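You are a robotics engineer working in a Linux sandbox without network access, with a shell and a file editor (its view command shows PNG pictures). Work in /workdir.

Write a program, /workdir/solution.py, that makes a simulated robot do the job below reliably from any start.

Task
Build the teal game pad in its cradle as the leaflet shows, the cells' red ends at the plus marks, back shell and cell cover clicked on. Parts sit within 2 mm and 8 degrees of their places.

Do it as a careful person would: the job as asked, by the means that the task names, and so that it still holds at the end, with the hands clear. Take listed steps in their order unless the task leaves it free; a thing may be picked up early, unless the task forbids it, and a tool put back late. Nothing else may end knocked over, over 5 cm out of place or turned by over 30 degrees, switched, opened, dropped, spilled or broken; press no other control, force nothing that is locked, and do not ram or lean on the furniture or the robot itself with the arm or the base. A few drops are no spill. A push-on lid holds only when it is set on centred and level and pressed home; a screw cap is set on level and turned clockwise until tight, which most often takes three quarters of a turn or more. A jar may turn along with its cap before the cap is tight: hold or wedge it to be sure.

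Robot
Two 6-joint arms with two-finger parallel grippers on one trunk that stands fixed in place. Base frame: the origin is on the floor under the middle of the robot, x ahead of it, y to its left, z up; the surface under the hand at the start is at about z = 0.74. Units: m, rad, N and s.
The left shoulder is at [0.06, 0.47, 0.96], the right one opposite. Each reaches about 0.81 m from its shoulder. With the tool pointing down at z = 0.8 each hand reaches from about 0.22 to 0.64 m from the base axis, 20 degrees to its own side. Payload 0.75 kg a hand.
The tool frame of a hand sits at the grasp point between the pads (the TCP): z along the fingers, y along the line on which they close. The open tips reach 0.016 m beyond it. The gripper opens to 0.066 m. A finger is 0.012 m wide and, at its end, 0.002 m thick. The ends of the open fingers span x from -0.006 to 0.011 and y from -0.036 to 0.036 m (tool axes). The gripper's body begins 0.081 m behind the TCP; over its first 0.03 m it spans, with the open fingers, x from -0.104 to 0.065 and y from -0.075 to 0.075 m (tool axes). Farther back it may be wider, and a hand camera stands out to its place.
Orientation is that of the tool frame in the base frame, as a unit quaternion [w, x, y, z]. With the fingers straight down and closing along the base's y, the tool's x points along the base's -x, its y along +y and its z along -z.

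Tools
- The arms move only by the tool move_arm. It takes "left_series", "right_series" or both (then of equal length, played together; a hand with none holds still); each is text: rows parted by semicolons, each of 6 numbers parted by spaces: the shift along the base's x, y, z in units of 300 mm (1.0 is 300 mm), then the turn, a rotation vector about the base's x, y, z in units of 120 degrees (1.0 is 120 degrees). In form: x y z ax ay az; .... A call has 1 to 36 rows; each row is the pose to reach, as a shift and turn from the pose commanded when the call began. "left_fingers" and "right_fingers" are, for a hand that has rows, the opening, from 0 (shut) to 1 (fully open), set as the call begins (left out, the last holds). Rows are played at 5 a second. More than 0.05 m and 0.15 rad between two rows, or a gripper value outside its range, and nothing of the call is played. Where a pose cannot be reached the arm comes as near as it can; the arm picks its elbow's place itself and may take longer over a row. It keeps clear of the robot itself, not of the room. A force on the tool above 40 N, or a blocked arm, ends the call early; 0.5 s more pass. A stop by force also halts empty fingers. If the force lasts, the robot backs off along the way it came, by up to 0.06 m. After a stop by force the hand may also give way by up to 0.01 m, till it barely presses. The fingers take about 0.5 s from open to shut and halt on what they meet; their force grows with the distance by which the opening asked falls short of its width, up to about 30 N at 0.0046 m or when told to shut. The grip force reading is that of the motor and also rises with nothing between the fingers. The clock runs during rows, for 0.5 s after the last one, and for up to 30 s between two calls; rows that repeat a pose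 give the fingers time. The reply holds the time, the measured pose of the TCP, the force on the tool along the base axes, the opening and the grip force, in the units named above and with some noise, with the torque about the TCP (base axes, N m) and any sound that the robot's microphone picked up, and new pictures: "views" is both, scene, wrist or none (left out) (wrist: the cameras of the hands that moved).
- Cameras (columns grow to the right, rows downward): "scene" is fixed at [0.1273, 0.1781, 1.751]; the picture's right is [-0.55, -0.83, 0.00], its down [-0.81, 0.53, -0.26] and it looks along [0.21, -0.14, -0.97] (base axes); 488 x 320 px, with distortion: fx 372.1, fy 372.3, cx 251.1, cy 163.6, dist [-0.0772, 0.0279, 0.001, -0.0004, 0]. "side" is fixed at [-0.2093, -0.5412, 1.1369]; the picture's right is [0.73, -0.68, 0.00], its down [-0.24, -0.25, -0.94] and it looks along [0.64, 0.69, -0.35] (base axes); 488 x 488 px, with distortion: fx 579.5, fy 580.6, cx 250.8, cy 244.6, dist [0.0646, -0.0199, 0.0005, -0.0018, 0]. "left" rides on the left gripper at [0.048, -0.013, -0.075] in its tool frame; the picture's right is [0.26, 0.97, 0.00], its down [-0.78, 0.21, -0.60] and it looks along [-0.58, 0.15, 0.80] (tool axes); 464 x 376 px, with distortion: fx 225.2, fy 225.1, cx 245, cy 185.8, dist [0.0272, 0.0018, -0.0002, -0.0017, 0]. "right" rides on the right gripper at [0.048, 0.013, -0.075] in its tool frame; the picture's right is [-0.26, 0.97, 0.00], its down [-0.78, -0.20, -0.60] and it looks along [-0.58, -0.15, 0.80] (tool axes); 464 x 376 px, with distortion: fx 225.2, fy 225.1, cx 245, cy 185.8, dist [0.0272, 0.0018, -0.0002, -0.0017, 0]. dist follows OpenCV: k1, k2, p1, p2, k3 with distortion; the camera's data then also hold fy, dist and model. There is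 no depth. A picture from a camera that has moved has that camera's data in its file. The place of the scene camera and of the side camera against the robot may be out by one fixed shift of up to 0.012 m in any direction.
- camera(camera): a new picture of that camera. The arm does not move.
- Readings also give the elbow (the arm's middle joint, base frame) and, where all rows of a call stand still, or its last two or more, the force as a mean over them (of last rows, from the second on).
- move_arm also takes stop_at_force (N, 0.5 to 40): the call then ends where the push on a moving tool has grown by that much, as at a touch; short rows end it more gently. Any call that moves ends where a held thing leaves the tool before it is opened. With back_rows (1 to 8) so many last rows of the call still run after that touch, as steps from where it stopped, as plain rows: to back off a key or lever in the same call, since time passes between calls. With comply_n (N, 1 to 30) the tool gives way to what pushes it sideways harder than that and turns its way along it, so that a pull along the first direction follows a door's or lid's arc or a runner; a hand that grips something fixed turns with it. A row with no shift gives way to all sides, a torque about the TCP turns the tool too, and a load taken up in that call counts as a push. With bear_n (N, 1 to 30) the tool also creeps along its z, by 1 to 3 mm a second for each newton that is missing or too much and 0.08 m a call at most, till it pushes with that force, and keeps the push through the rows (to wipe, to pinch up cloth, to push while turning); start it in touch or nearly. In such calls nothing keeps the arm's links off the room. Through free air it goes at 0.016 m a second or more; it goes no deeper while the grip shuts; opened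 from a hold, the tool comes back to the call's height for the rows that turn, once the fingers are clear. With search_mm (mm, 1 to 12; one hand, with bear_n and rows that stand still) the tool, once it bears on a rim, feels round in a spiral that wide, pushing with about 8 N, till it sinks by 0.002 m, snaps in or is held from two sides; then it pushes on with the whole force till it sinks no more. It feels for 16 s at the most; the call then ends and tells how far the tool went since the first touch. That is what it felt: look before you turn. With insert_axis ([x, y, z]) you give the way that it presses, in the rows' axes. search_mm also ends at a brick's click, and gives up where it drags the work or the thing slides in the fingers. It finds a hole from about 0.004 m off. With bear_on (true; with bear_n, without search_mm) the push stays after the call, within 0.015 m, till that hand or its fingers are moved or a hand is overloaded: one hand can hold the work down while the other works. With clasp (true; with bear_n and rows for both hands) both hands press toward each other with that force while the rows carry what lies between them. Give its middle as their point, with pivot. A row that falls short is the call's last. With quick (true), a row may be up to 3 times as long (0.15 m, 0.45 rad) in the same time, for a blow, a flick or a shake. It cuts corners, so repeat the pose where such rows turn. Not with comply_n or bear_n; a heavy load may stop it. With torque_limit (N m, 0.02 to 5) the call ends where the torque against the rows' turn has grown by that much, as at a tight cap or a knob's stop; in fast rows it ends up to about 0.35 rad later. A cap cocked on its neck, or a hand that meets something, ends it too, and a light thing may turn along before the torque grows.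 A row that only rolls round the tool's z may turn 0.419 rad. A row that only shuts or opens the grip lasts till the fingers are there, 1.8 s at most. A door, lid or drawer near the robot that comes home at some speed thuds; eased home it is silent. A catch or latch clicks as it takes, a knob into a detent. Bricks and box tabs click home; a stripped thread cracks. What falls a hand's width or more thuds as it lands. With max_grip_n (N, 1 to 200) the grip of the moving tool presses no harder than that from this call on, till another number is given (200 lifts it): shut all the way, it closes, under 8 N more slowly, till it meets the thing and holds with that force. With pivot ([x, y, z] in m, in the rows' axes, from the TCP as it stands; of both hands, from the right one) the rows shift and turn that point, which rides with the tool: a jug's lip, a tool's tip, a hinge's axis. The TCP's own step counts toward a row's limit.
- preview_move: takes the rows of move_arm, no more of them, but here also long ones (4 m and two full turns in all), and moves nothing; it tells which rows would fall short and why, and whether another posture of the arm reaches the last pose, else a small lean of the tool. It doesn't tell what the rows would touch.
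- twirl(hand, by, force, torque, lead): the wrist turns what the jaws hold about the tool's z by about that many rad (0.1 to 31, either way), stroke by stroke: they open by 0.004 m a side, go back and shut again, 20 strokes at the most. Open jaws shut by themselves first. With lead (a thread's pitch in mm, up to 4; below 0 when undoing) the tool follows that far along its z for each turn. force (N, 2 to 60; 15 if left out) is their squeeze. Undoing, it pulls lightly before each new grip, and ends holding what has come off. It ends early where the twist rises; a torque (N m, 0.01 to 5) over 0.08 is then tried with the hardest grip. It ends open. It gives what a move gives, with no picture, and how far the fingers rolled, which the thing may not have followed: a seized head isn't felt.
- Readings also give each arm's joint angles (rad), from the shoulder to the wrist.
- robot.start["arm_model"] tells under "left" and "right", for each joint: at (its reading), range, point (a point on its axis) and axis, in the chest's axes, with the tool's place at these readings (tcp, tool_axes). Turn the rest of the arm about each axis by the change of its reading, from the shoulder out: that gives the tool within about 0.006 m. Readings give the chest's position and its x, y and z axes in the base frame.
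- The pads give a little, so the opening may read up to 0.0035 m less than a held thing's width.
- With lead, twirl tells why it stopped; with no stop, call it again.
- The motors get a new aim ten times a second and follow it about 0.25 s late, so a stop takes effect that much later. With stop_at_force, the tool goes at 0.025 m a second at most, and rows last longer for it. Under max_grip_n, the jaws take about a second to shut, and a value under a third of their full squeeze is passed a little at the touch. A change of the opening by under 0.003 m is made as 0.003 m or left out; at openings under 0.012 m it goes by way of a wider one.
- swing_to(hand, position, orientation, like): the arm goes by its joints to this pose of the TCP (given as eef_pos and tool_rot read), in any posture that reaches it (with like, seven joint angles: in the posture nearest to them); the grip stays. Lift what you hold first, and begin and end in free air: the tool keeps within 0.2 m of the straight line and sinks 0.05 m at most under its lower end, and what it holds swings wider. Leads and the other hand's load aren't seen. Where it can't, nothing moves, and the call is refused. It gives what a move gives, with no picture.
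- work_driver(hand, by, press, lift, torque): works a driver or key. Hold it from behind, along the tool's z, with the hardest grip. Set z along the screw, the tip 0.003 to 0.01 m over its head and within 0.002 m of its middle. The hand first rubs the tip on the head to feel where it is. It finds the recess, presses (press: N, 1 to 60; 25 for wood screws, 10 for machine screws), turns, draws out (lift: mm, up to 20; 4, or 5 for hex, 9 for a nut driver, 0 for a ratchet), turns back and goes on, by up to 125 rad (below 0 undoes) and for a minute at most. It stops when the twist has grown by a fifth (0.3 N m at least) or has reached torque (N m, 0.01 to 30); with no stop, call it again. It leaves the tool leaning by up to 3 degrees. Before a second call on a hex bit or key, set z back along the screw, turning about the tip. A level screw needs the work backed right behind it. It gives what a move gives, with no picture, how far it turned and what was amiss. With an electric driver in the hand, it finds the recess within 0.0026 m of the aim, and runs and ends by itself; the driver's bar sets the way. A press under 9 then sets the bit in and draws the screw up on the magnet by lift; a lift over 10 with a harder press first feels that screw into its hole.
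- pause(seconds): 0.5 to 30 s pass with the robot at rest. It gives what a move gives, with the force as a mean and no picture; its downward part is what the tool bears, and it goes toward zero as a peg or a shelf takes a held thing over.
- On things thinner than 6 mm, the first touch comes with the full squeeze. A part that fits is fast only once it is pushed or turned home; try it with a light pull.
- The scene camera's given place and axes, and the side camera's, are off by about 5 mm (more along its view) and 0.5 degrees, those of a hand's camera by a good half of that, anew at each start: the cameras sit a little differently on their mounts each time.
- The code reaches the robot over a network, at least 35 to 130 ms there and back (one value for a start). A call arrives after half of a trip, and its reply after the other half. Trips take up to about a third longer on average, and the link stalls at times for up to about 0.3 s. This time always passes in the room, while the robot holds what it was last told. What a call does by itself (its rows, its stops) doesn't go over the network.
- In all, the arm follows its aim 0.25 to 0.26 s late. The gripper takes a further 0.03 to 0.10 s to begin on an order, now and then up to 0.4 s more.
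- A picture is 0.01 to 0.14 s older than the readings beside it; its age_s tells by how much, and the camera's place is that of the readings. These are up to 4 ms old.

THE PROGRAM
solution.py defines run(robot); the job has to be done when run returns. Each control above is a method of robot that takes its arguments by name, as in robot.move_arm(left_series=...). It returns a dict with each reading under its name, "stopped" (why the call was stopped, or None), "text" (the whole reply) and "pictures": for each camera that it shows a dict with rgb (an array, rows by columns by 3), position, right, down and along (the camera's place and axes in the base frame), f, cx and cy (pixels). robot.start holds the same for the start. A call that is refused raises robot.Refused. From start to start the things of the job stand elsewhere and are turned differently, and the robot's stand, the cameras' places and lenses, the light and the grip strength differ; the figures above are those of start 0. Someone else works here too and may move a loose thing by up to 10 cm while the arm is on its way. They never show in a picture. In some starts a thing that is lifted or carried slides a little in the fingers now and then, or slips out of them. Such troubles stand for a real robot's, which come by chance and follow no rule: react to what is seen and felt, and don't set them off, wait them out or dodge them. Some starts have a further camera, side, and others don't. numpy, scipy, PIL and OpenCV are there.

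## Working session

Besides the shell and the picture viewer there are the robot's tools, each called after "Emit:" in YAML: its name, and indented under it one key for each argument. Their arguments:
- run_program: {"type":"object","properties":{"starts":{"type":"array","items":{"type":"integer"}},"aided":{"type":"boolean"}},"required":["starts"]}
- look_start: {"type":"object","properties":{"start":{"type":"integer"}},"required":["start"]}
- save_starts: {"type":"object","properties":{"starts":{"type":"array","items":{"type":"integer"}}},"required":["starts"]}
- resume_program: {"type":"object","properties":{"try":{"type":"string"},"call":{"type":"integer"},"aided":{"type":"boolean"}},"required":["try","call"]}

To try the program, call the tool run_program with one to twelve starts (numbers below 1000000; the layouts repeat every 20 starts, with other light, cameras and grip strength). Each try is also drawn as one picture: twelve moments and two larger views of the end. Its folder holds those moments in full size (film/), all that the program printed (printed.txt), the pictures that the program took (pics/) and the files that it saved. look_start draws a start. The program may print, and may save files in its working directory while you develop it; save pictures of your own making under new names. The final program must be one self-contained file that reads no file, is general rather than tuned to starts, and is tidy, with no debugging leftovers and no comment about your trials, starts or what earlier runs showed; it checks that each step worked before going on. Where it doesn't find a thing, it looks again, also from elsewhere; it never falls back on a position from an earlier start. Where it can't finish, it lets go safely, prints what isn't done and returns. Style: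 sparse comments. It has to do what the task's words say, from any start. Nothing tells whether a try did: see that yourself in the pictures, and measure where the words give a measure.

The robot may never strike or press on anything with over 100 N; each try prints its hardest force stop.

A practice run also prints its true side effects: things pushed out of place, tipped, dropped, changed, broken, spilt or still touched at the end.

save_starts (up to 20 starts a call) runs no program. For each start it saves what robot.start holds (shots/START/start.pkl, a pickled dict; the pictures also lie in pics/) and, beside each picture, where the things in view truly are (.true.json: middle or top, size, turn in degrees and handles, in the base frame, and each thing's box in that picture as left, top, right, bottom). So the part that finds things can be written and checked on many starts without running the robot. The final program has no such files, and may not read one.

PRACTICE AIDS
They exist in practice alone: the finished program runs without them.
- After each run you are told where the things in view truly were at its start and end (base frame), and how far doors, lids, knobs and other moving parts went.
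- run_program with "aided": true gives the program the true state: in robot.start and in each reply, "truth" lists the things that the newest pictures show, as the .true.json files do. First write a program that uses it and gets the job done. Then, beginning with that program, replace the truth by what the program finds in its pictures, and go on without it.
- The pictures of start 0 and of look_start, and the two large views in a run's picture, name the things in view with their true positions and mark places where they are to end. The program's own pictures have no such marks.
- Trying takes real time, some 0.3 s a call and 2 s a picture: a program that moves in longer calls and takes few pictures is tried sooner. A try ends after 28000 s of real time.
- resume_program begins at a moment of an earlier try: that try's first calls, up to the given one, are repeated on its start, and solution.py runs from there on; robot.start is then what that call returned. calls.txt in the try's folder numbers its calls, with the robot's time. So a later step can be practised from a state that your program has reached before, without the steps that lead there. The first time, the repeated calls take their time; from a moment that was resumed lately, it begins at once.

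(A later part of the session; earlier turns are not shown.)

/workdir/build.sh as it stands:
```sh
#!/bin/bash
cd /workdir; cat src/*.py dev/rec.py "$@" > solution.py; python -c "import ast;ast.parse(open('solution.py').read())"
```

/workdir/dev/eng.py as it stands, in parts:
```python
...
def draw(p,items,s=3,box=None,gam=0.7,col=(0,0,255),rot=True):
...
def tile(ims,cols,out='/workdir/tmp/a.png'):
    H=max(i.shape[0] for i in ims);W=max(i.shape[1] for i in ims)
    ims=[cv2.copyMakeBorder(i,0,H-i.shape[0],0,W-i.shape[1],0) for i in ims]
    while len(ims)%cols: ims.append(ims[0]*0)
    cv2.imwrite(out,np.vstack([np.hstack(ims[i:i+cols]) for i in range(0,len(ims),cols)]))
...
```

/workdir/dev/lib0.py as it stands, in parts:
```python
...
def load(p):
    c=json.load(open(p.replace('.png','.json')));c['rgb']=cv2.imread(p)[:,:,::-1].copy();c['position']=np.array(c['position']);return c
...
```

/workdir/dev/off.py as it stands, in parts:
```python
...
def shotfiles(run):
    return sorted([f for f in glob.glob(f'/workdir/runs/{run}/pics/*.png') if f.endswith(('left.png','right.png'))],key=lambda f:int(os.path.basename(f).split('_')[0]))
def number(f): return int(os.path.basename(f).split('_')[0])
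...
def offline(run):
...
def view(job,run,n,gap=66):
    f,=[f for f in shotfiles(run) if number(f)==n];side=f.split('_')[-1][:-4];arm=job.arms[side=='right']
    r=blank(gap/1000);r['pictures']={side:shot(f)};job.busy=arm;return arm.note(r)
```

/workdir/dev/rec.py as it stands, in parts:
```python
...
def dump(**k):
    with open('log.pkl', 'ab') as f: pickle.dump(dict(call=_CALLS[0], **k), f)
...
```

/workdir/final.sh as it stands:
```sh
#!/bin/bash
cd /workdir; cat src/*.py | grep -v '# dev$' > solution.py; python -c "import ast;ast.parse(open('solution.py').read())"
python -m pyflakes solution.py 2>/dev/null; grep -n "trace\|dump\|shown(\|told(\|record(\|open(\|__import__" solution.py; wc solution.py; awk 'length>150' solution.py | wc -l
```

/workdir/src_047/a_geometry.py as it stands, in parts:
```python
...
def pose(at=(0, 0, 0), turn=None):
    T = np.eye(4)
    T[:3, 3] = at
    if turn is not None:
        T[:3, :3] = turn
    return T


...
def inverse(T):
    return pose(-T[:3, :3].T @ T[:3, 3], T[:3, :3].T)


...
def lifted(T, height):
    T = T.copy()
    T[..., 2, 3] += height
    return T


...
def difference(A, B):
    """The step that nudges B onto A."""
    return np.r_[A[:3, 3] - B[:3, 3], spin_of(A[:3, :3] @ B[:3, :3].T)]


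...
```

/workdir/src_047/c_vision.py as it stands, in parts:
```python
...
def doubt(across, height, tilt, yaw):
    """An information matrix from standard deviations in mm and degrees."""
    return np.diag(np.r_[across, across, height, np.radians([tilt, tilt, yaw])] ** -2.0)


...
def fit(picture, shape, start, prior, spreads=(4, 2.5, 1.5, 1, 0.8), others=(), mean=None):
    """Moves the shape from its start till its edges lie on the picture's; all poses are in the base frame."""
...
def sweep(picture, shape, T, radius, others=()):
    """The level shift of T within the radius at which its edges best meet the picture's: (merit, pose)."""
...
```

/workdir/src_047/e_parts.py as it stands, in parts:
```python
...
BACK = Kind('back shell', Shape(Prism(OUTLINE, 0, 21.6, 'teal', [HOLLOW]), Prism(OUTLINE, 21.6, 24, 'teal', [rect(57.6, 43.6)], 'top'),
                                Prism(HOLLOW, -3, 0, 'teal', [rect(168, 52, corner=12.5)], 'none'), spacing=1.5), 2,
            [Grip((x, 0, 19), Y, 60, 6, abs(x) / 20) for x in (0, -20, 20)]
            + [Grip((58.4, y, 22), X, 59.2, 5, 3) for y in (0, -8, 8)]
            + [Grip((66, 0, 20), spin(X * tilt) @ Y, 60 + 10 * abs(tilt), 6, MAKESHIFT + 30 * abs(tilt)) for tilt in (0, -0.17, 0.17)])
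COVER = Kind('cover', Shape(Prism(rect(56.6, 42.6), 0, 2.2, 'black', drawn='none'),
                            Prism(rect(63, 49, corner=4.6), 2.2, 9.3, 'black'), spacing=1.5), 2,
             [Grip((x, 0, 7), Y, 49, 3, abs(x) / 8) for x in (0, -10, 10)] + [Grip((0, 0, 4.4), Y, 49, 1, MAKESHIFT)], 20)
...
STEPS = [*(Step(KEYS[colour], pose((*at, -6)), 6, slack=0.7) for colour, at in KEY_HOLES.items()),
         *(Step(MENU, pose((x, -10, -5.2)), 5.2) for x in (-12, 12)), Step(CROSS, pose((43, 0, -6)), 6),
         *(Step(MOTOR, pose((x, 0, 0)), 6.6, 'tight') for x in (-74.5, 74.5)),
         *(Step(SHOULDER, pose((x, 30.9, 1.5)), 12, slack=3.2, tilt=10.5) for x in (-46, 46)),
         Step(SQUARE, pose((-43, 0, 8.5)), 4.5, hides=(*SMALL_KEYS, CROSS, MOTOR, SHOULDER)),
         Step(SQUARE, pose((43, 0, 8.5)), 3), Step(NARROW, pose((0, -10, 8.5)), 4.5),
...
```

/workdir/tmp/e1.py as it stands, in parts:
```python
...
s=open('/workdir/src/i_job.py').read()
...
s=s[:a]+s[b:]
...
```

```bash
cd /workdir && cat > dev/closed.py <<'E'
# measures back shell and cover in the last wrist pictures of clean runs
exec(open('/workdir/dev/off.py').read())
ims=[]
for run in sys.argv[1:]:
    job=offline(run)
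    fs=shotfiles(run)
    front=job.surveyed
    backs,covers=STEPS[17].seat,STEPS[18].seat
    for f in fs[-4:]:
        p=view(job,run,number(f),28 if f==fs[-1] else 66)
        T=front@backs
        T=sweep(p,BACK.shape,T,6,[(COVER.shape,front@covers)])[1]
        b=fit(p,BACK.shape,T,doubt(4,4,1,2),(3,2,1.5,1,.8,.8),[(COVER.shape,T@inverse(backs)@covers)])
        U=b.pose@inverse(backs)@covers
        c=max((fit(p,COVER.shape,lifted(U,h),doubt(3,3,3,3),(3,2,1.5,1,.8,.8)) for h in (0,2.5)),key=lambda s:s.support)
        print(run,number(f),'back %.2f'%b.support,difference(b.pose,front@backs)*[1,1,1,57,57,57],'cover %.2f'%c.support,difference(c.pose,U)*[1,1,1,57,57,57],flush=True)
    ims.append(draw(p,[(COVER.shape,U)],1.5,rot=False))
tile(ims,3,'/workdir/sheet.png')
E
python dev/closed.py 047_start609 047_start610 047_start611 047_start612 047_start613 047_start634 2>&1 | tail -40
```

```text
next /workdir/runs/047_start609/pics/069_right.png
047_start609 653 back 0.60 [-0.31 -0.72  0.24 -0.44 -0.19  1.07] cover 0.87 [ 0.36 -0.86  2.98 -0.42 -2.57  0.12]
047_start609 654 back 0.54 [-0.73 -0.15 -0.58  0.33 -0.13  0.95] cover 0.75 [-0.12 -0.09  2.53 -0.06  1.36 -0.09]
047_start609 655 back 0.63 [ 0.26 -0.21  0.35 -0.28 -0.39  0.82] cover 0.72 [-0.13  0.05  1.43 -0.7  -4.08  0.16]
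047_start609 663 back 0.75 [ 0.37 -0.39 -0.1  -0.17 -0.51  0.84] cover 0.82 [-0.1   0.25  0.51 -0.6  -4.22  0.14]
next /workdir/runs/047_start610/pics/068_right.png
047_start610 711 back 0.79 [ 0.29 -0.62 -0.12 -0.69  0.43  0.91] cover 0.87 [ 0.41 -0.28  2.79 -1.   -2.64 -0.  ]
047_start610 712 back 0.63 [ 0.21 -0.58  0.01  0.12 -0.2   0.74] cover 0.90 [ 0.04  0.08  2.61 -0.01  1.73  0.04]
047_start610 713 back 0.45 [-0.8  -0.56  2.5  -1.93  0.51  0.14] cover 0.80 [ 0.61 -0.17  0.11  1.24  2.11  0.11]
047_start610 720 back 0.64 [-0.2  -0.03 -0.23 -0.02  0.4   0.56] cover 0.83 [-0.34  0.19  1.53 -1.04  2.32 -0.73]
next /workdir/runs/047_start611/pics/068_right.png
047_start611 641 back 0.64 [ 0.73 -2.9   1.3  -0.48 -1.06  0.13] cover 0.90 [-0.44  1.29  1.66 -0.74 -1.54  0.73]
047_start611 642 back 0.56 [-0.6  -0.54 -0.54 -0.06  0.35  0.26] cover 0.82 [-0.56  0.19  2.62  0.04  1.38  0.29]
047_start611 643 back 0.52 [-0.44 -1.26 -0.35 -0.27 -0.1   0.01] cover 0.73 [-0.29  0.19  1.49  2.87  0.33  0.49]
047_start611 653 back 0.75 [-0.55 -0.69 -0.22 -0.2  -0.17 -0.01] cover 0.90 [ 0.04  0.06  0.44  2.51 -0.49  0.21]
next /workdir/runs/047_start612/pics/071_right.png
047_start612 743 back 0.58 [ 0.74 -1.38  0.21 -0.79  0.16  0.24] cover 0.87 [ 0.01  0.39  2.98 -0.79 -3.07  1.07]
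047_start612 744 back 0.61 [ 0.26 -0.82  0.32 -0.41  0.1   0.12] cover 0.90 [-0.33  0.03  2.33  0.14  1.61  0.91]
047_start612 745 back 0.53 [ 0.7   0.21  0.53 -1.66 -0.81 -0.1 ] cover 0.78 [-0.48 -0.51  1.93  0.56  3.38  0.7 ]
047_start612 751 back 0.67 [ 0.75  0.16  0.21 -0.62 -0.01  0.1 ] cover 0.82 [-0.3   0.01  1.41 -0.75  2.63  0.16]
next /workdir/runs/047_start613/pics/068_right.png
047_start613 779 back 0.79 [ 0.38 -0.65  0.03 -0.85  0.39  0.96] cover 0.87 [ 0.11 -0.21  2.87 -0.41 -2.58  0.29]
047_start613 780 back 0.63 [ 0.49 -1.14 -0.2   0.15 -0.21  0.75] cover 0.92 [-0.43  0.47  2.78 -0.09  1.9   0.39]
047_start613 781 back 0.54 [-0.93 -0.91  2.54 -1.41  1.17  0.27] cover 0.79 [0.31 0.58 0.05 1.04 1.8  0.53]
047_start613 792 back 0.69 [-0.84  0.64 -0.61 -0.1   0.06  0.61] cover 0.86 [-0.46  0.14  1.84 -0.24  3.01 -0.03]
next /workdir/runs/047_start634/pics/069_right.png
047_start634 734 back 0.79 [-0.42  0.08  0.14 -1.05  0.62  0.7 ] cover 0.86 [-0.19 -0.61  3.02 -2.03 -0.33  0.16]
047_start634 735 back 0.61 [-0.56  0.36  0.16 -0.03 -0.15  0.41] cover 0.91 [-0.2  -0.16  2.45  0.13  1.72  0.5 ]
047_start634 736 back 0.46 [-0.06  0.74 -0.05 -0.24 -0.18  0.35] cover 0.79 [-0.14 -0.01  2.37 -0.66  2.08 -0.04]
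047_start634 744 back 0.63 [-0.38  0.59 -0.39 -0.25 -0.03  0.28] cover 0.84 [-0.13 -0.04  1.17 -0.72  2.1  -0.07]
```

```bash
cd /workdir && cat > solution.py <<'E'
import json
def run(robot):
    seen = {}
    for name in ('scene', 'left', 'right'):
        reply = robot.camera(camera=name)
        truth = reply.get('truth')
        print(name, json.dumps(truth, default=str)[:100])
        json.dump(truth, open(f'truth_{name}.json', 'w'), default=str)
E
```

```text
(no output)
```

Emit:
resume_program:
  try: "047_start613"
  call: 731
  aided: true

```text
start 613: the program ran to its end; ended at 2047 s after 3 calls; force stops 0; side effects: none; picture: runs/048_start613/film.png
truly, at the start (base frame, m): orange round key middle [0.404, -0.118, 0.747], turned 122.0 degrees; purple round key middle [0.611, -0.078, 0.747], turned 178.0 degrees; white round key middle [0.348, -0.151, 0.747], turned -23.0 degrees; pink round key middle [0.615, -0.156, 0.747], turned -41.0 degrees; cross key middle [0.617, -0.285, 0.749], turned 21.0 degrees; menu key middle [0.492, -0.275, 0.747], turned -116.0 degrees; menu key middle [0.482, -0.159, 0.747], turned -131.0 degrees; shoulder key middle [0.452, -0.293, 0.747], turned 94.0 degrees; rumble motor middle [0.362, 0.012, 0.752], turned 117.0 degrees; shoulder key middle [0.402, -0.058, 0.747], turned 122.0 degrees; rumble motor middle [0.358, -0.219, 0.752], turned -117.0 degrees; square contact pad middle [0.459, 0.327, 0.756], turned -87.0 degrees; square contact pad middle [0.461, 0.261, 0.756], turned -87.0 degrees; narrow contact pad middle [0.464, 0.209, 0.756], turned 3.0 degrees; circuit board middle [0.432, -0.021, 0.755], turned -107.0 degrees; pad cell middle [0.374, 0.114, 0.747], turned -64.0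 degrees
truly, at the end (base frame, m): orange round key middle [0.539, 0.088, 0.756], turned -36.0 degrees; purple round key middle [0.525, 0.074, 0.756], turned 178.0 degrees; white round key middle [0.51, 0.088, 0.756], turned -68.0 degrees; pink round key middle [0.524, 0.103, 0.756], turned 35.0 degrees; cross key middle [0.524, 0.002, 0.758], turned 0.0 degrees; menu key middle [0.514, 0.058, 0.757], turned -91.0 degrees; menu key middle [0.514, 0.034, 0.757], turned -91.0 degrees; shoulder key middle [0.556, 0.092, 0.764], turned -90.0 degrees; rumble motor middle [0.524, 0.12, 0.767], turned -139.0 degrees; shoulder key middle [0.556, -0.001, 0.764], turned -90.0 degrees; rumble motor middle [0.525, -0.029, 0.767], turned 138.0 degrees; square contact pad middle [0.524, 0.003, 0.766], turned -89.0 degrees; square contact pad middle [0.525, 0.089, 0.766], turned -1.0 degrees; narrow contact pad middle [0.514, 0.046, 0.766], turned 91.0 degrees; circuit board middle [0.524, 0.045, 0.774], turned -90.0 degrees; pad cell middle [0.53, 0.045, 0.779], turned -91.0 degrees
scene [{"name": "orange round key", "centre": [0.539, 0.088, 0.756], "size": [0.015, 0.015, 0.015], "yaw":
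left [{"name": "orange round key", "centre": [0.539, 0.088, 0.756], "size": [0.015, 0.015, 0.015], "yaw":
right [{"name": "orange round key", "centre": [0.539, 0.088, 0.756], "size": [0.015, 0.015, 0.015], "yaw":
```

```bash
cd /workdir && ./final.sh >/dev/null; cmp solution.py solution_047.py && echo restored; python - <<'E'
import json
for n in ('scene','left','right'):
    t=json.load(open(f'runs/048_start613/truth_{n}.json'))
    print(n,len(t))
    if n=='scene':
        for x in t: print('  ',{k:v for k,v in x.items() if k not in('box',)})
E
```

```text
restored
scene 16
   {'name': 'orange round key', 'centre': [0.539, 0.088, 0.756], 'size': [0.015, 0.015, 0.015], 'yaw': -36.0, 'tilt': 0, 'foot_top_z': [0.749, 0.764]}
   {'name': 'purple round key', 'centre': [0.525, 0.074, 0.756], 'size': [0.015, 0.015, 0.015], 'yaw': 178.0, 'tilt': 0, 'foot_top_z': [0.749, 0.764]}
   {'name': 'white round key', 'centre': [0.51, 0.088, 0.756], 'size': [0.015, 0.015, 0.015], 'yaw': -68.0, 'tilt': 0, 'foot_top_z': [0.749, 0.764]}
   {'name': 'pink round key', 'centre': [0.524, 0.103, 0.756], 'size': [0.015, 0.015, 0.015], 'yaw': 35.0, 'tilt': 0, 'foot_top_z': [0.749, 0.764]}
   {'name': 'cross key', 'centre': [0.524, 0.002, 0.758], 'size': [0.034, 0.034, 0.019], 'yaw': 0.0, 'tilt': 0, 'foot_top_z': [0.749, 0.768]}
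   {'name': 'menu key', 'centre': [0.514, 0.058, 0.757], 'size': [0.014, 0.01, 0.014], 'yaw': -91.0, 'tilt': 0, 'foot_top_z': [0.75, 0.764]}
   {'name': 'menu key', 'centre': [0.514, 0.034, 0.757], 'size': [0.014, 0.01, 0.014], 'yaw': -91.0, 'tilt': 0, 'foot_top_z': [0.75, 0.764]}
   {'name': 'shoulder key', 'centre': [0.556, 0.092, 0.764], 'size': [0.032, 0.013, 0.015], 'yaw': -90.0, 'tilt': 4, 'foot_top_z': [0.756, 0.772]}
   {'name': 'rumble motor', 'centre': [0.524, 0.12, 0.767], 'size': [0.014, 0.014, 0.024], 'yaw': -139.0, 'tilt': 0, 'foot_top_z': [0.755, 0.779]}
   {'name': 'shoulder key', 'centre': [0.556, -0.001, 0.764], 'size': [0.032, 0.013, 0.015], 'yaw': -90.0, 'tilt': 4, 'foot_top_z': [0.756, 0.772]}
   {'name': 'rumble motor', 'centre': [0.525, -0.029, 0.767], 'size': [0.014, 0.014, 0.024], 'yaw': 138.0, 'tilt': 0, 'foot_top_z': [0.755, 0.779]}
   {'name': 'square contact pad', 'centre': [0.524, 0.003, 0.766], 'size': [0.042, 0.042, 0.004], 'yaw': -89.0, 'tilt': 0, 'foot_top_z': [0.764, 0.768]}
   {'name': 'square contact pad', 'centre': [0.525, 0.089, 0.766], 'size': [0.042, 0.042, 0.004], 'yaw': -1.0, 'tilt': 0, 'foot_top_z': [0.764, 0.768]}
   {'name': 'narrow contact pad', 'centre': [0.514, 0.046, 0.766], 'size': [0.038, 0.015, 0.004], 'yaw': 91.0, 'tilt': 0, 'foot_top_z': [0.764, 0.768]}
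   {'name': 'circuit board', 'centre': [0.524, 0.045, 0.774], 'size': [0.126, 0.048, 0.013], 'yaw': -90.0, 'tilt': 1, 'foot_top_z': [0.768, 0.781]}
   {'name': 'pad cell', 'centre': [0.53, 0.045, 0.779], 'size': [0.05, 0.014, 0.014], 'yaw': -91.0, 'tilt': 25, 'foot_top_z': [0.769, 0.788]}
left 16
right 16
```

```bash
cd /workdir && cat dev/rec.py | head -70; python - <<'E'
import json
for n in ('left','right'):
    t=json.load(open(f'runs/048_start613/truth_{n}.json'))
    print(n,[x['name'] for x in t])
E
ls runs/048_start613 runs/048_start613/pics | head -30; ls runs/047_start613/pics | tail -5
```

```text
import os, pickle, time
_T0 = time.time()
_CALLS = [0]
def trace(*a):
    with open('trace.txt', 'a') as f:
        with np.printoptions(precision=2, suppress=True, linewidth=200):
            print(f'[{_CALLS[0]}]', *[round(float(x), 2) if isinstance(x, (float, np.floating)) else x for x in a], file=f)
def dump(**k):
    with open('log.pkl', 'ab') as f: pickle.dump(dict(call=_CALLS[0], **k), f)
def record(arm, path, free):
    dump(what='follow', side=arm.side, path=np.array(path), free=free, q=arm.q, aim=arm.aim, seen=arm.picture is not None, errors=arm.errors.copy(), force=arm.force)
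def slim(r):
    r = {k: v for k, v in r.items() if k not in ('text',)}
    if r.get('pictures'): r['pictures'] = {n: {k: v for k, v in p.items() if k != 'rgb'} for n, p in r['pictures'].items()}
    return r
class Recorder:
    def __init__(self, robot):
        self.robot, self.start, self.Refused = robot, robot.start, robot.Refused
        dump(what='start', reply=slim(robot.start))
    def __getattr__(self, name):
        def call(**k):
            r = getattr(self.robot, name)(**k); _CALLS[0] += 1
            dump(what='call', name=name, args=k, reply=slim(r))
            extra = {k: v for k, v in r.items() if v and not k.startswith(('left_', 'right_', 'chest', 'clock', 'text', 'pictures', 'truth', 'stops so')) and 'joints allow' not in k}
            if extra: trace(extra)
            return r
        return call
def shown(sighting, thing, why=''):
    dump(what='sight', side=sighting.picture.arm.side, kind=thing.kind.name, camera=sighting.camera, pose=sighting.pose, support=sighting.support, count=sighting.count, why=why, mount=sighting.picture.arm.mount, gap=sighting.picture.gap)

KINDS = {k.name: k for k in [*KEYS.values(), MENU, CROSS, MOTOR, SHOULDER, SQUARE, NARROW, BOARD, CELL, BACK, COVER, FRONT, CRADLE]}
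_ARM = ('mount', 'errors', 'encoder_bias', 'drift_doubt', 'opening', 'hold', 'aim', 'astray', 'mat', 'q')
def checkpoint(job):
    state = dict(clock=job.busy.reply['clock'], busy=job.arms.index(job.busy), mat=job.mat, bare=(job.bare * 255).astype(np.uint8), width=job.width, grasp=job.grasp, surveyed=job.surveyed,
                 things=[(t.kind.name, t.pose, STEPS.index(t.step) if t.step else None, t.local, t.sure) for t in job.things],
                 last={k.name: v for k, v in job.last_seen.items()},
                 arms=[({k: getattr(a, k) for k in _ARM}, job.things.index(a.load) if a.load else None) for a in job.arms])
    os.makedirs('states', exist_ok=True)
    with open(f'states/{_CALLS[0]}.pkl', 'wb') as f: pickle.dump(state, f)
def load_state(job, state):
    job.things = [Thing(KINDS[n], T, None if s is None else STEPS[s], *L) for n, T, s, *L in state['things']]
    job.front, job.mat, job.bare, job.width = job.things[0], state['mat'], state['bare'].astype(np.float32) / 255, state['width']
    job.grasp = state.get('grasp'); job.surveyed = state.get('surveyed', levelled(job.front.pose))
    job.busy, job.last_seen = job.arms[state['busy']], {KINDS[k]: v if v.ndim == 2 else pose(v) for k, v in state['last'].items()}
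    for a, (d, load) in zip(job.arms, state['arms']):
        a.__dict__.update(d); a.load = None if load is None else job.things[load]
def restore(job):
    if job.robot.start['clock'] < 1: return False
    import glob
    s = os.getcwd().split('_start')[-1].split('_')[0]
    for f in sorted(glob.glob(f'../*_start{s}*/states/*.pkl'), reverse=True):
        state = pickle.load(open(f, 'rb'))
        if abs(state['clock'] - job.robot.start['clock']) < 0.02:
            load_state(job, state); _CALLS[0] = int(os.path.basename(f)[:-4]); trace('restored', f); return True
    raise SystemExit('no state')
def skip_steps():
    n = int(os.getcwd().split('_start')[-1].split('_')[0])
    todo = {1: STEPS[4:], 2: STEPS[14:], 3: STEPS[7:11] + STEPS[14:], 4: STEPS[9:11] + STEPS[14:], 5: STEPS[9:11]}.get(n // 100, STEPS)
    Job.open_steps = lambda self: [step for step in todo if not any(thing.step is step for thing in self.things)]
def told(plan):
    trace('STEP', plan.thing.kind.name, plan.arm.side, plan.cost, 'seat' if plan.seats else 'relay', 'lean', angle(plan.pick[:3, 2], -Z), angle(plan.put[:3, 2], -Z), plan.thing.middle, 'width', plan.width, plan.thing.sure, 'at', carry(plan.grasp, TIP))
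left ['orange round key', 'purple round key', 'white round key', 'pink round key', 'cross key', 'menu key', 'menu key', 'shoulder key', 'rumble motor', 'shoulder key', 'rumble motor', 'square contact pad', 'square contact pad', 'narrow contact pad', 'circuit board', 'pad cell']
right ['orange round key', 'purple round key', 'white round key', 'pink round key', 'cross key', 'menu key', 'menu key', 'shoulder key', 'rumble motor', 'shoulder key', 'rumble motor', 'square contact pad', 'square contact pad', 'narrow contact pad', 'circuit board', 'pad cell']
runs/048_start613:
calls.txt
film
film.png
pics
printed.txt
solution.py
truth_left.json
truth_right.json
truth_scene.json

runs/048_start613/pics:
796_scene.json
796_scene.png
797_left.json
797_left.png
798_right.json
798_right.png
780_left.png
781_left.json
781_left.png
792_left.json
792_left.png
```

```bash
cd /workdir && ls -d runs/046* runs/043* runs/036*; python - <<'E'
import pickle,glob
for d in sorted(glob.glob('runs/04[36]_start*'))+sorted(glob.glob('runs/036_start*')):
    f=open(d+'/log.pkl','rb');rows=[]
    while True:
        try: l=pickle.load(f)
        except Exception: break
        if l['what']=='call' and l['reply'].get('truth'):
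            t=l['reply']['truth']
            b=[(x['name'],x['centre'],x.get('tilt'),x.get('foot_top_z')) for x in t if 'back' in x['name'] or 'cover' in x['name']]
            if b: rows.append((l['call'],len(t),list((l['reply'].get('pictures') or {})),b))
    print(d,len(rows))
    for r in rows[-3:]: print('   ',r)
E
```

```text
runs/036_start614
runs/043_start710
runs/043_start713
runs/043_start717
runs/043_start718
runs/046_start606
runs/043_start710 0
runs/043_start713 0
runs/043_start717 0
runs/043_start718 0
runs/046_start606 0
runs/036_start614 0
```

```bash
cd /workdir && python - <<'E'
import pickle,glob,collections
for d in ['runs/046_start606','runs/043_start710']+sorted(glob.glob('runs/017*'))[:1]:
    f=open(d+'/log.pkl','rb');c=collections.Counter();last=None
    while True:
        try: l=pickle.load(f)
        except Exception as e: break
        if isinstance(l,dict) and l.get('what')=='call':
            t=l['reply'].get('truth')
            c[None if t is None else len(t)]+=1
            if t: last=[x['name'] for x in t]
    print(d,c,last)
E
ls shots | head -30; ls runs/047_start613/film; ls runs/047_start613/pics | grep -c true; ls runs/046_start606/pics | grep true | tail -3
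```

```text
runs/046_start606 Counter({None: 266}) None
runs/043_start710 Counter({16: 836, 0: 46}) ['orange round key', 'purple round key', 'white round key', 'pink round key', 'cross key', 'menu key', 'menu key', 'shoulder key', 'rumble motor', 'shoulder key', 'rumble motor', 'square contact pad', 'square contact pad', 'narrow contact pad', 'circuit board', 'pad cell']
runs/017_start212 Counter({None: 8}) None
0
1
10
11
12
13
14
15
16
17
18
19
2
3
4
5
6
7
8
9
00_0s.png
01_61s.png
02_112s.png
03_213s.png
04_339s.png
05_472s.png
06_730s.png
07_954s.png
08_1182s.png
09_1458s.png
10_1718s.png
11_2046s.png
0
```

```bash
cd /workdir && python - <<'E'
import json,glob
for f in sorted(glob.glob('shots/1[23]/pics/*.true.json'))+sorted(glob.glob('shots/0/pics/*.true.json')):
    t=json.load(open(f))
    if isinstance(t,dict): t=t.get('things',t)
    print(f,len(t),[x['name'] if isinstance(x,dict) else x for x in t])
E
python - <<'E'
import pickle,glob,collections
# which lists were ever given in aided dev runs
import os
c=collections.Counter();ex={}
for d in sorted(glob.glob('/workdir/runs/0[123]*_start*')):
    if not os.path.exists(d+'/log.pkl') or os.path.getsize(d+'/log.pkl')>6e7: continue
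    f=open(d+'/log.pkl','rb')
    while True:
        try: l=pickle.load(f)
        except Exception as e: break
        if isinstance(l,dict) and l.get('what')=='call':
            t=l['reply'].get('truth')
            if t:
                k=tuple(x['name'] for x in t)
                c[k]+=1;ex[k]=(d,l['call'],list(l['reply'].get('pictures') or {}))
for k,n in c.most_common(12): print(n,len(k),ex[k],k[-6:])
E
```

```text
shots/12/pics/000_left.true.json 16 ['orange round key', 'purple round key', 'white round key', 'pink round key', 'cross key', 'menu key', 'menu key', 'shoulder key', 'rumble motor', 'shoulder key', 'rumble motor', 'square contact pad', 'square contact pad', 'narrow contact pad', 'circuit board', 'pad cell']
shots/12/pics/000_right.true.json 16 ['orange round key', 'purple round key', 'white round key', 'pink round key', 'cross key', 'menu key', 'menu key', 'shoulder key', 'rumble motor', 'shoulder key', 'rumble motor', 'square contact pad', 'square contact pad', 'narrow contact pad', 'circuit board', 'pad cell']
shots/12/pics/000_scene.true.json 16 ['orange round key', 'purple round key', 'white round key', 'pink round key', 'cross key', 'menu key', 'menu key', 'shoulder key', 'rumble motor', 'shoulder key', 'rumble motor', 'square contact pad', 'square contact pad', 'narrow contact pad', 'circuit board', 'pad cell']
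shots/12/pics/000_side.true.json 16 ['orange round key', 'purple round key', 'white round key', 'pink round key', 'cross key', 'menu key', 'menu key', 'shoulder key', 'rumble motor', 'shoulder key', 'rumble motor', 'square contact pad', 'square contact pad', 'narrow contact pad', 'circuit board', 'pad cell']
shots/13/pics/000_left.true.json 16 ['orange round key', 'purple round key', 'white round key', 'pink round key', 'cross key', 'menu key', 'menu key', 'shoulder key', 'rumble motor', 'shoulder key', 'rumble motor', 'square contact pad', 'square contact pad', 'narrow contact pad', 'circuit board', 'pad cell']
shots/13/pics/000_right.true.json 16 ['orange round key', 'purple round key', 'white round key', 'pink round key', 'cross key', 'menu key', 'menu key', 'shoulder key', 'rumble motor', 'shoulder key', 'rumble motor', 'square contact pad', 'square contact pad', 'narrow contact pad', 'circuit board', 'pad cell']
shots/13/pics/000_scene.true.json 16 ['orange round key', 'purple round key', 'white round key', 'pink round key', 'cross key', 'menu key', 'menu key', 'shoulder key', 'rumble motor', 'shoulder key', 'rumble motor', 'square contact pad', 'square contact pad', 'narrow contact pad', 'circuit board', 'pad cell']
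shots/13/pics/000_side.true.json 16 ['orange round key', 'purple round key', 'white round key', 'pink round key', 'cross key', 'menu key', 'menu key', 'shoulder key', 'rumble motor', 'shoulder key', 'rumble motor', 'square contact pad', 'square contact pad', 'narrow contact pad', 'circuit board', 'pad cell']
shots/0/pics/000_left.true.json 16 ['orange round key', 'purple round key', 'white round key', 'pink round key', 'cross key', 'menu key', 'menu key', 'shoulder key', 'rumble motor', 'shoulder key', 'rumble motor', 'square contact pad', 'square contact pad', 'narrow contact pad', 'circuit board', 'pad cell']
shots/0/pics/000_right.true.json 16 ['orange round key', 'purple round key', 'white round key', 'pink round key', 'cross key', 'menu key', 'menu key', 'shoulder key', 'rumble motor', 'shoulder key', 'rumble motor', 'square contact pad', 'square contact pad', 'narrow contact pad', 'circuit board', 'pad cell']
shots/0/pics/000_scene.true.json 16 ['orange round key', 'purple round key', 'white round key', 'pink round key', 'cross key', 'menu key', 'menu key', 'shoulder key', 'rumble motor', 'shoulder key', 'rumble motor', 'square contact pad', 'square contact pad', 'narrow contact pad', 'circuit board', 'pad cell']
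shots/0/pics/000_side.true.json 16 ['orange round key', 'purple round key', 'white round key', 'pink round key', 'cross key', 'menu key', 'menu key', 'shoulder key', 'rumble motor', 'shoulder key', 'rumble motor', 'square contact pad', 'square contact pad', 'narrow contact pad', 'circuit board', 'pad cell']
1418 16 ('/workdir/runs/039_start88', 107, []) ('rumble motor', 'square contact pad', 'square contact pad', 'narrow contact pad', 'circuit board', 'pad cell')
```

View /workdir/runs/048_start613/film.png

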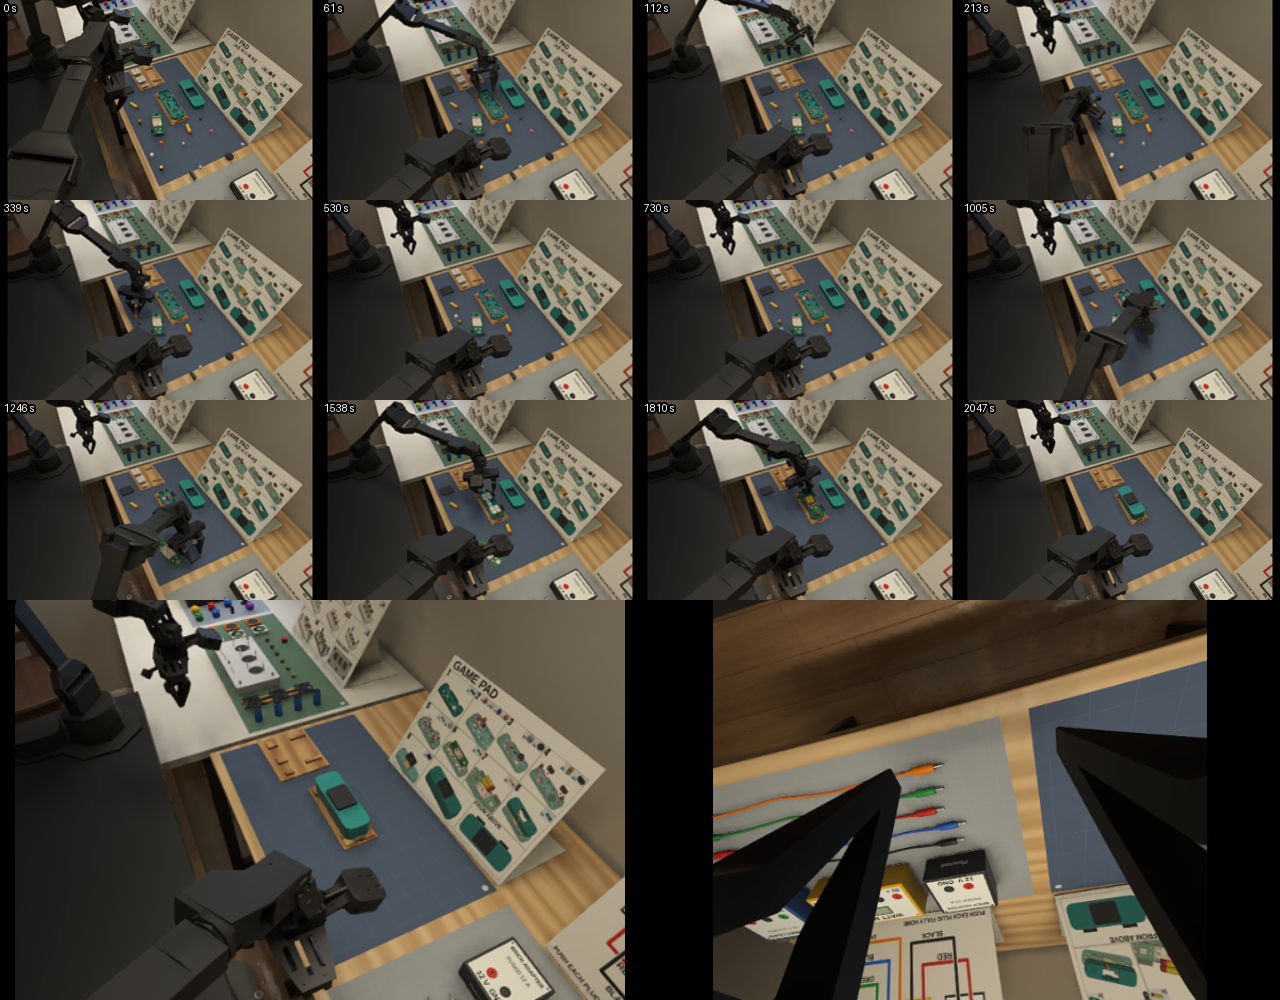

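```bash
cd /workdir && ls -d runs/01[4-9]* runs/02[01]*; cat runs/017_start212/printed.txt | head -30; cat runs/017_start212/calls.txt | head; ls runs/017_start212 runs/017_start212/pics
```

```text
runs/014_start112
runs/014_start118
runs/014_start201
runs/014_start212
runs/014_start218
runs/014_start41
runs/015_start212
runs/016_start212
runs/017_start212
runs/018_start212
runs/019_start212
runs/020_start104
runs/020_start105
runs/020_start307
runs/020_start409
runs/020_start42
runs/020_start43
runs/021_start302
runs/021_start304
runs/021_start313
runs/021_start43
runs/021_start44
runs/021_start45
Not done: []
real 18 cpu 1 sim 571.8
1 1.8 s swing_to
2 3.7 s swing_to
3 5.3 s move_arm
4 7.5 s move_arm
5 9.5 s move_arm
6 11.9 s move_arm
7 13.9 s move_arm
8 16.1 s move_arm
9 18.8 s move_arm
10 20.4 s move_arm
runs/017_start212:
calls.txt
film
film.png
log.pkl
pics
printed.txt
solution.py
trace.txt

runs/017_start212/pics:
230_right.json
230_right.png
231_right.json
231_right.png
232_right.json
232_right.png
233_right.json
233_right.png
234_right.json
234_right.png
237_right.json
237_right.png
```

```bash
cd /workdir && ./build.sh
```

```text
(no output)
```

Emit:
run_program:
  starts: [230,232]
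  aided: true

```text
start 230: the program ran to its end; ended at 757 s after 236 calls; force stops 0; side effects: none; picture: runs/049_start230/film.png
truly, at the start (base frame, m): orange round key middle [0.597, -0.234, 0.747], turned 0.0 degrees; purple round key middle [0.565, -0.097, 0.747], turned 70.0 degrees; white round key middle [0.448, -0.162, 0.747], turned -110.0 degrees; pink round key middle [0.428, -0.302, 0.747], turned -114.0 degrees; cross key middle [0.49, -0.22, 0.749], turned 105.0 degrees; menu key middle [0.486, -0.282, 0.747], turned 132.0 degrees; menu key middle [0.55, -0.182, 0.747], turned 45.0 degrees; shoulder key middle [0.491, -0.126, 0.747], turned -176.0 degrees; rumble motor middle [0.624, -0.109, 0.752], turned -151.0 degrees; shoulder key middle [0.352, 0.06, 0.747], turned 66.0 degrees; rumble motor middle [0.452, 0.046, 0.752], turned -101.0 degrees; square contact pad middle [0.585, 0.313, 0.756], turned -88.0 degrees; square contact pad middle [0.587, 0.247, 0.756], turned -88.0 degrees; narrow contact pad middle [0.589, 0.195, 0.756], turned 2.0 degrees; circuit board middle [0.693, 0.26, 0.756], turned -88.0 degrees; pad cell middle [0.403, 0.153, 0.747], turned -29.0 degrees
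truly, at the end (base frame, m): orange round key middle [0.597, -0.234, 0.747], turned 0.0 degrees; purple round key middle [0.565, -0.097, 0.747], turned 70.0 degrees; white round key middle [0.448, -0.162, 0.747], turned -110.0 degrees; pink round key middle [0.428, -0.302, 0.747], turned -114.0 degrees; cross key middle [0.49, -0.22, 0.749], turned 105.0 degrees; menu key middle [0.486, -0.282, 0.747], turned 132.0 degrees; menu key middle [0.55, -0.182, 0.747], turned 45.0 degrees; shoulder key middle [0.491, -0.126, 0.747], turned -176.0 degrees; rumble motor middle [0.624, -0.109, 0.752], turned -151.0 degrees; shoulder key middle [0.352, 0.06, 0.747], turned 66.0 degrees; rumble motor middle [0.452, 0.046, 0.752], turned -101.0 degrees; square contact pad middle [0.584, 0.314, 0.756], turned -88.0 degrees; square contact pad middle [0.586, 0.248, 0.756], turned -88.0 degrees; narrow contact pad middle [0.588, 0.196, 0.756], turned 2.0 degrees; circuit board middle [0.525, 0.045, 0.774], turned -90.0 degrees; pad cell middle [0.53, 0.045, 0.779], turned -91.0 degrees
back shell: the board does not sit right
The game pad is built.
real 504 cpu 74 sim 755.3 MB 353

start 232: the program ran to its end; ended at 679 s after 229 calls; force stops 0; side effects: none; picture: runs/049_start232/film.png
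truly, at the start (base frame, m): orange round key middle [0.552, -0.122, 0.747], turned 112.0 degrees; purple round key middle [0.486, -0.323, 0.747], turned -114.0 degrees; white round key middle [0.383, -0.101, 0.747], turned 108.0 degrees; pink round key middle [0.546, -0.158, 0.747], turned 25.0 degrees; cross key middle [0.67, -0.314, 0.749], turned 80.0 degrees; menu key middle [0.338, -0.076, 0.747], turned -150.0 degrees; menu key middle [0.425, -0.128, 0.747], turned 118.0 degrees; shoulder key middle [0.418, -0.012, 0.747], turned 100.0 degrees; rumble motor middle [0.366, 0.058, 0.752], turned -141.0 degrees; shoulder key middle [0.536, -0.329, 0.747], turned -120.0 degrees; rumble motor middle [0.338, -0.15, 0.752], turned -26.0 degrees; square contact pad middle [0.472, 0.272, 0.756], turned -87.0 degrees; square contact pad middle [0.476, 0.206, 0.756], turned -87.0 degrees; narrow contact pad middle [0.478, 0.154, 0.756], turned 3.0 degrees; circuit board middle [0.302, 0.209, 0.746], turned 103.0 degrees; pad cell middle [0.311, 0.06, 0.747], turned -152.0 degrees
truly, at the end (base frame, m): orange round key middle [0.552, -0.122, 0.747], turned 112.0 degrees; purple round key middle [0.486, -0.323, 0.747], turned -114.0 degrees; white round key middle [0.383, -0.101, 0.747], turned 108.0 degrees; pink round key middle [0.546, -0.158, 0.747], turned 25.0 degrees; cross key middle [0.67, -0.314, 0.749], turned 80.0 degrees; menu key middle [0.338, -0.076, 0.747], turned -150.0 degrees; menu key middle [0.425, -0.128, 0.747], turned 118.0 degrees; shoulder key middle [0.418, -0.012, 0.747], turned 100.0 degrees; rumble motor middle [0.366, 0.058, 0.752], turned -141.0 degrees; shoulder key middle [0.536, -0.329, 0.747], turned -120.0 degrees; rumble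 motor middle [0.338, -0.15, 0.752], turned -26.0 degrees; square contact pad middle [0.472, 0.272, 0.756], turned -87.0 degrees; square contact pad middle [0.476, 0.206, 0.756], turned -87.0 degrees; narrow contact pad middle [0.478, 0.154, 0.756], turned 3.0 degrees; circuit board middle [0.476, -0.006, 0.774], turned -90.0 degrees; pad cell middle [0.464, -0.006, 0.778], turned -91.0 degrees
The game pad is built.
real 438 cpu 68 sim 677.2 MB 352
```

```bash
cd /workdir && ./final.sh >/dev/null; cmp solution.py solution_047.py && echo restored; for s in 230 232; do echo == $s; grep -n "heard\|PRESS\|CHECK\|SETBACK\|push" runs/049_start$s/trace.txt | cut -c1-210 | tail -42; done; echo; cat runs/017_start212/trace.txt | cut -c1-250 | tail -20; tail -3 runs/017_start212/calls.txt
```

```text
restored
== 230
79:[78]  CHECK board 0.7 [ 0.23 -0.41 -0.72  0.51 -0.31  0.02] [0.74, 0.71, 0.67]
108:[96]  CHECK cell 0.68 [-0.32 -0.2   4.92  0.05 -1.32 -0.68] [0.66, 0.8, 0.72]
110:[100]  PRESS cell left 15.57 1.68
111:[101]    push 7 0.0 [-1.07  0.77 -3.96] [ 1.19 -0.28  6.3 ]
112:[102]    push 11 0.0 [-0.78  0.75 -4.34] [-2.03 -0.88 13.4 ]
113:[103] {'heard': 'snap'}
114:[103]    push 15 0.0 [-0.83 -0.16 -5.95] [-2.39 -1.08 12.8 ]
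143:[123]  CHECK cell 0.66 [-1.53 -0.03  6.01  0.01 -0.6  -0.7 ] [0.72, 0.69, 0.68]
146:[125]  CHECK cell 0.68 [-0.42  0.01  5.5   0.09 -1.08 -1.19] [0.76, 0.68, 0.68, 0.68, 0.71]
148:[129]  PRESS cell left 12.78 1.36
149:[130]    push 7 0.0 [-1.56  0.   -3.48] [ 0.59 -1.22  4.2 ]
150:[131] {'heard': 'snap'}
151:[131]    push 11 0.0 [-3.02 -1.98 -5.88] [-6.57 -1.59  8.3 ]
161:[143]  CHECK board 0.54 [-1.73 -1.83  1.76  9.93 -1.7  -2.04] [0.48, 0.59, 0.57, 0.65, 0.57]
165:[146]  CHECK board 0.59 [-1.62 -1.93  1.23  9.51 -1.97 -2.38] [0.74, 0.54, 0.68]
168:[150]  CHECK board 0.57 [-1.67 -1.99  1.19  9.89 -1.8  -2.3 ] [0.74, 0.54, 0.68, 0.61, 0.58]
169:[150] SETBACK the board does not sit right
204:[169]  CHECK board 0.65 [-0.63 -0.49 -0.76  0.44 -0.41 -0.04] [0.67, 0.68, 0.66]
214:[179]  CHECK board 0.63 [-0.54 -0.37 -0.56  0.54 -0.2   0.07] [0.72, 0.66, 0.62, 0.6, 0.62]
248:[200]  CHECK back shell 0.7 [ 0.36  0.27  1.44  0.32 -0.3   0.1 ] [0.85, 0.68, 0.61]
250:[204]  PRESS back shell left 20.0 1.68
251:[205]    push 7 0.0 [ 0.76  0.03 -1.38] [-4.57  0.58  9.  ]
252:[206]    push 11 -0.17 [ 1.14 -0.28 -1.17] [ 4.47  0.13 13.8 ]
253:[207] {'heard': 'snap'}
254:[207]    push 15 -0.03 [-0.05 -0.22 -2.66] [-3.82  1.4  11.5 ]
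280:[225]  CHECK cover 0.64 [-0.51 -0.08  2.23  1.14  0.02  1.12] [0.86, 0.78, 0.85]
282:[229]  PRESS cover left 16.0 1.35
283:[230]    push 7 0.0 [0.99 0.19 0.07] [ 6.23 -0.03 13.1 ]
284:[231]    push 11 0.67 [ 0.42  0.19 -0.62] [-4.33 -0.27 11.3 ]
285:[232] {'heard': 'snap'}
286:[232]    push 15 0.57 [ 0.97 -0.3  -0.76] [-1.32 -0.92 14.8 ]
== 232
77:[82]  CHECK board 0.67 [-0.03 -0.04 -0.87  0.39 -0.18 -0.11] [0.65, 0.63, 0.75]
103:[99]  CHECK cell 0.67 [-0.34 -0.69  5.18  0.05 -3.25 -1.64] [0.69, 0.76, 0.73]
105:[103]  PRESS cell left 15.57 1.68
106:[104]    push 7 0.0 [-1.47 -0.41 -4.02] [-5.29  0.84  5.7 ]
107:[105]    push 11 -0.39 [-1.89 -0.05 -4.15] [-0.13 -0.29 10.2 ]
108:[106]    push 15 -0.39 [-1.47  0.14 -4.76] [ 0.4 -0.9 13.9]
109:[107]    push 19 -0.39 [-1.77 -0.05 -6.54] [ 6.79  0.09 13.8 ]
110:[108] {'heard': 'snap'}
111:[108]    push 23 0.45 [-2.11 -0.76 -7.76] [-2.57 -0.92 16.2 ]
140:[129]  CHECK cell 0.6 [-1.26  0.18  7.76  0.16 -3.12 -2.31] [0.63, 0.75, 0.5]
143:[133]  CHECK cell 0.67 [-0.68  0.33  6.18  0.06 -2.22 -1.89] [0.63, 0.75, 0.5, 0.72, 0.7]
145:[137]  PRESS cell left 15.57 1.68
146:[138]    push 7 0.0 [ 0.34 -0.01 -3.51] [-5.19 -0.82  6.5 ]
147:[139]    push 11 -0.36 [-1.03 -1.51 -5.1 ] [-7.07 -1.18  8.5 ]
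148:[140]    push 15 -1.28 [-1.42 -1.32 -7.24] [-5.25 -0.9  10.3 ]
149:[141] {'heard': 'snap'}
150:[141]    push 19 -1.65 [-1.35 -2.57 -8.37] [-5.99 -0.53 13.6 ]
160:[155]  CHECK board 0.63 [ 0.69  0.25 -0.38  0.32 -0.22  0.68] [0.59, 0.6, 0.72, 0.74, 0.58]
202:[189]  CHECK back shell 0.73 [-0.17  0.88  1.41  0.11  0.07  0.07] [0.81, 0.63, 0.77]
204:[193]  PRESS back shell right 20.0 1.68
205:[194]    push 7 0.0 [-0.4  -0.47 -0.87] [ 2.3   0.58 10.2 ]
206:[195]    push 11 0.0 [-0.48 -0.64 -1.58] [ 7.02  0.1  16.7 ]
207:[196]    push 15 0.91 [-0.32 -0.63 -0.96] [ 3.83  0.07 17.3 ]
208:[197] {'heard': 'snap'}
209:[197]    push 19 0.91 [-0.6  -0.43 -2.37] [-7.34 -1.99 16.8 ]
240:[220]  CHECK cover 0.62 [-0.57  0.33  2.32  1.31 -0.31  0.02] [0.85, 0.77, 0.83]
242:[224]  PRESS cover left 16.0 1.35
243:[225] {'heard': 'snap'}
244:[225]    push 7 0.0 [ 0.06  0.47 -1.57] [ 7.71  0.26 14.3 ]

[186] restored ../015_start212/states/186.pkl
[190] {'stopped': 'stopped in row 13 (right hand): the force on the tool passed its limit at 40 N (the readings are from after the stop); the commanded pose is now the measured one', 'heard': 'snap', 'stopped in row 13 (right hand)': 'the force on th
[190] stopped stopped in row 13 (right hand): the force on the tool passed its limit at 40 N (the readings are from after the stop); the commanded pose is now the measured one []
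[190] push (0, 0) 30 [ 7.52  9.6   1.28  3.   -2.41 -0.14] [-2.3 -2.3  3.2] [-6.65, -7.35, 18.95]
[193] cover 0.78 [-1.55 -0.55 -0.23 -1.72  1.62  0.87]
192 566.8 s swing_to
193 568.2 s move_arm
194 571.8 s move_arm
```

```bash
cd /workdir && cat > solution.py <<'E'
import json
def run(robot):
    print('start', [t['name'] for t in robot.start.get('truth') or []])
    for name in ('scene', 'left', 'right'):
        truth = robot.camera(camera=name).get('truth')
        print(name, [t['name'] for t in truth][-4:])
        json.dump(truth, open(f'truth_{name}.json', 'w'), default=str)
E
```

```text
(no output)
```

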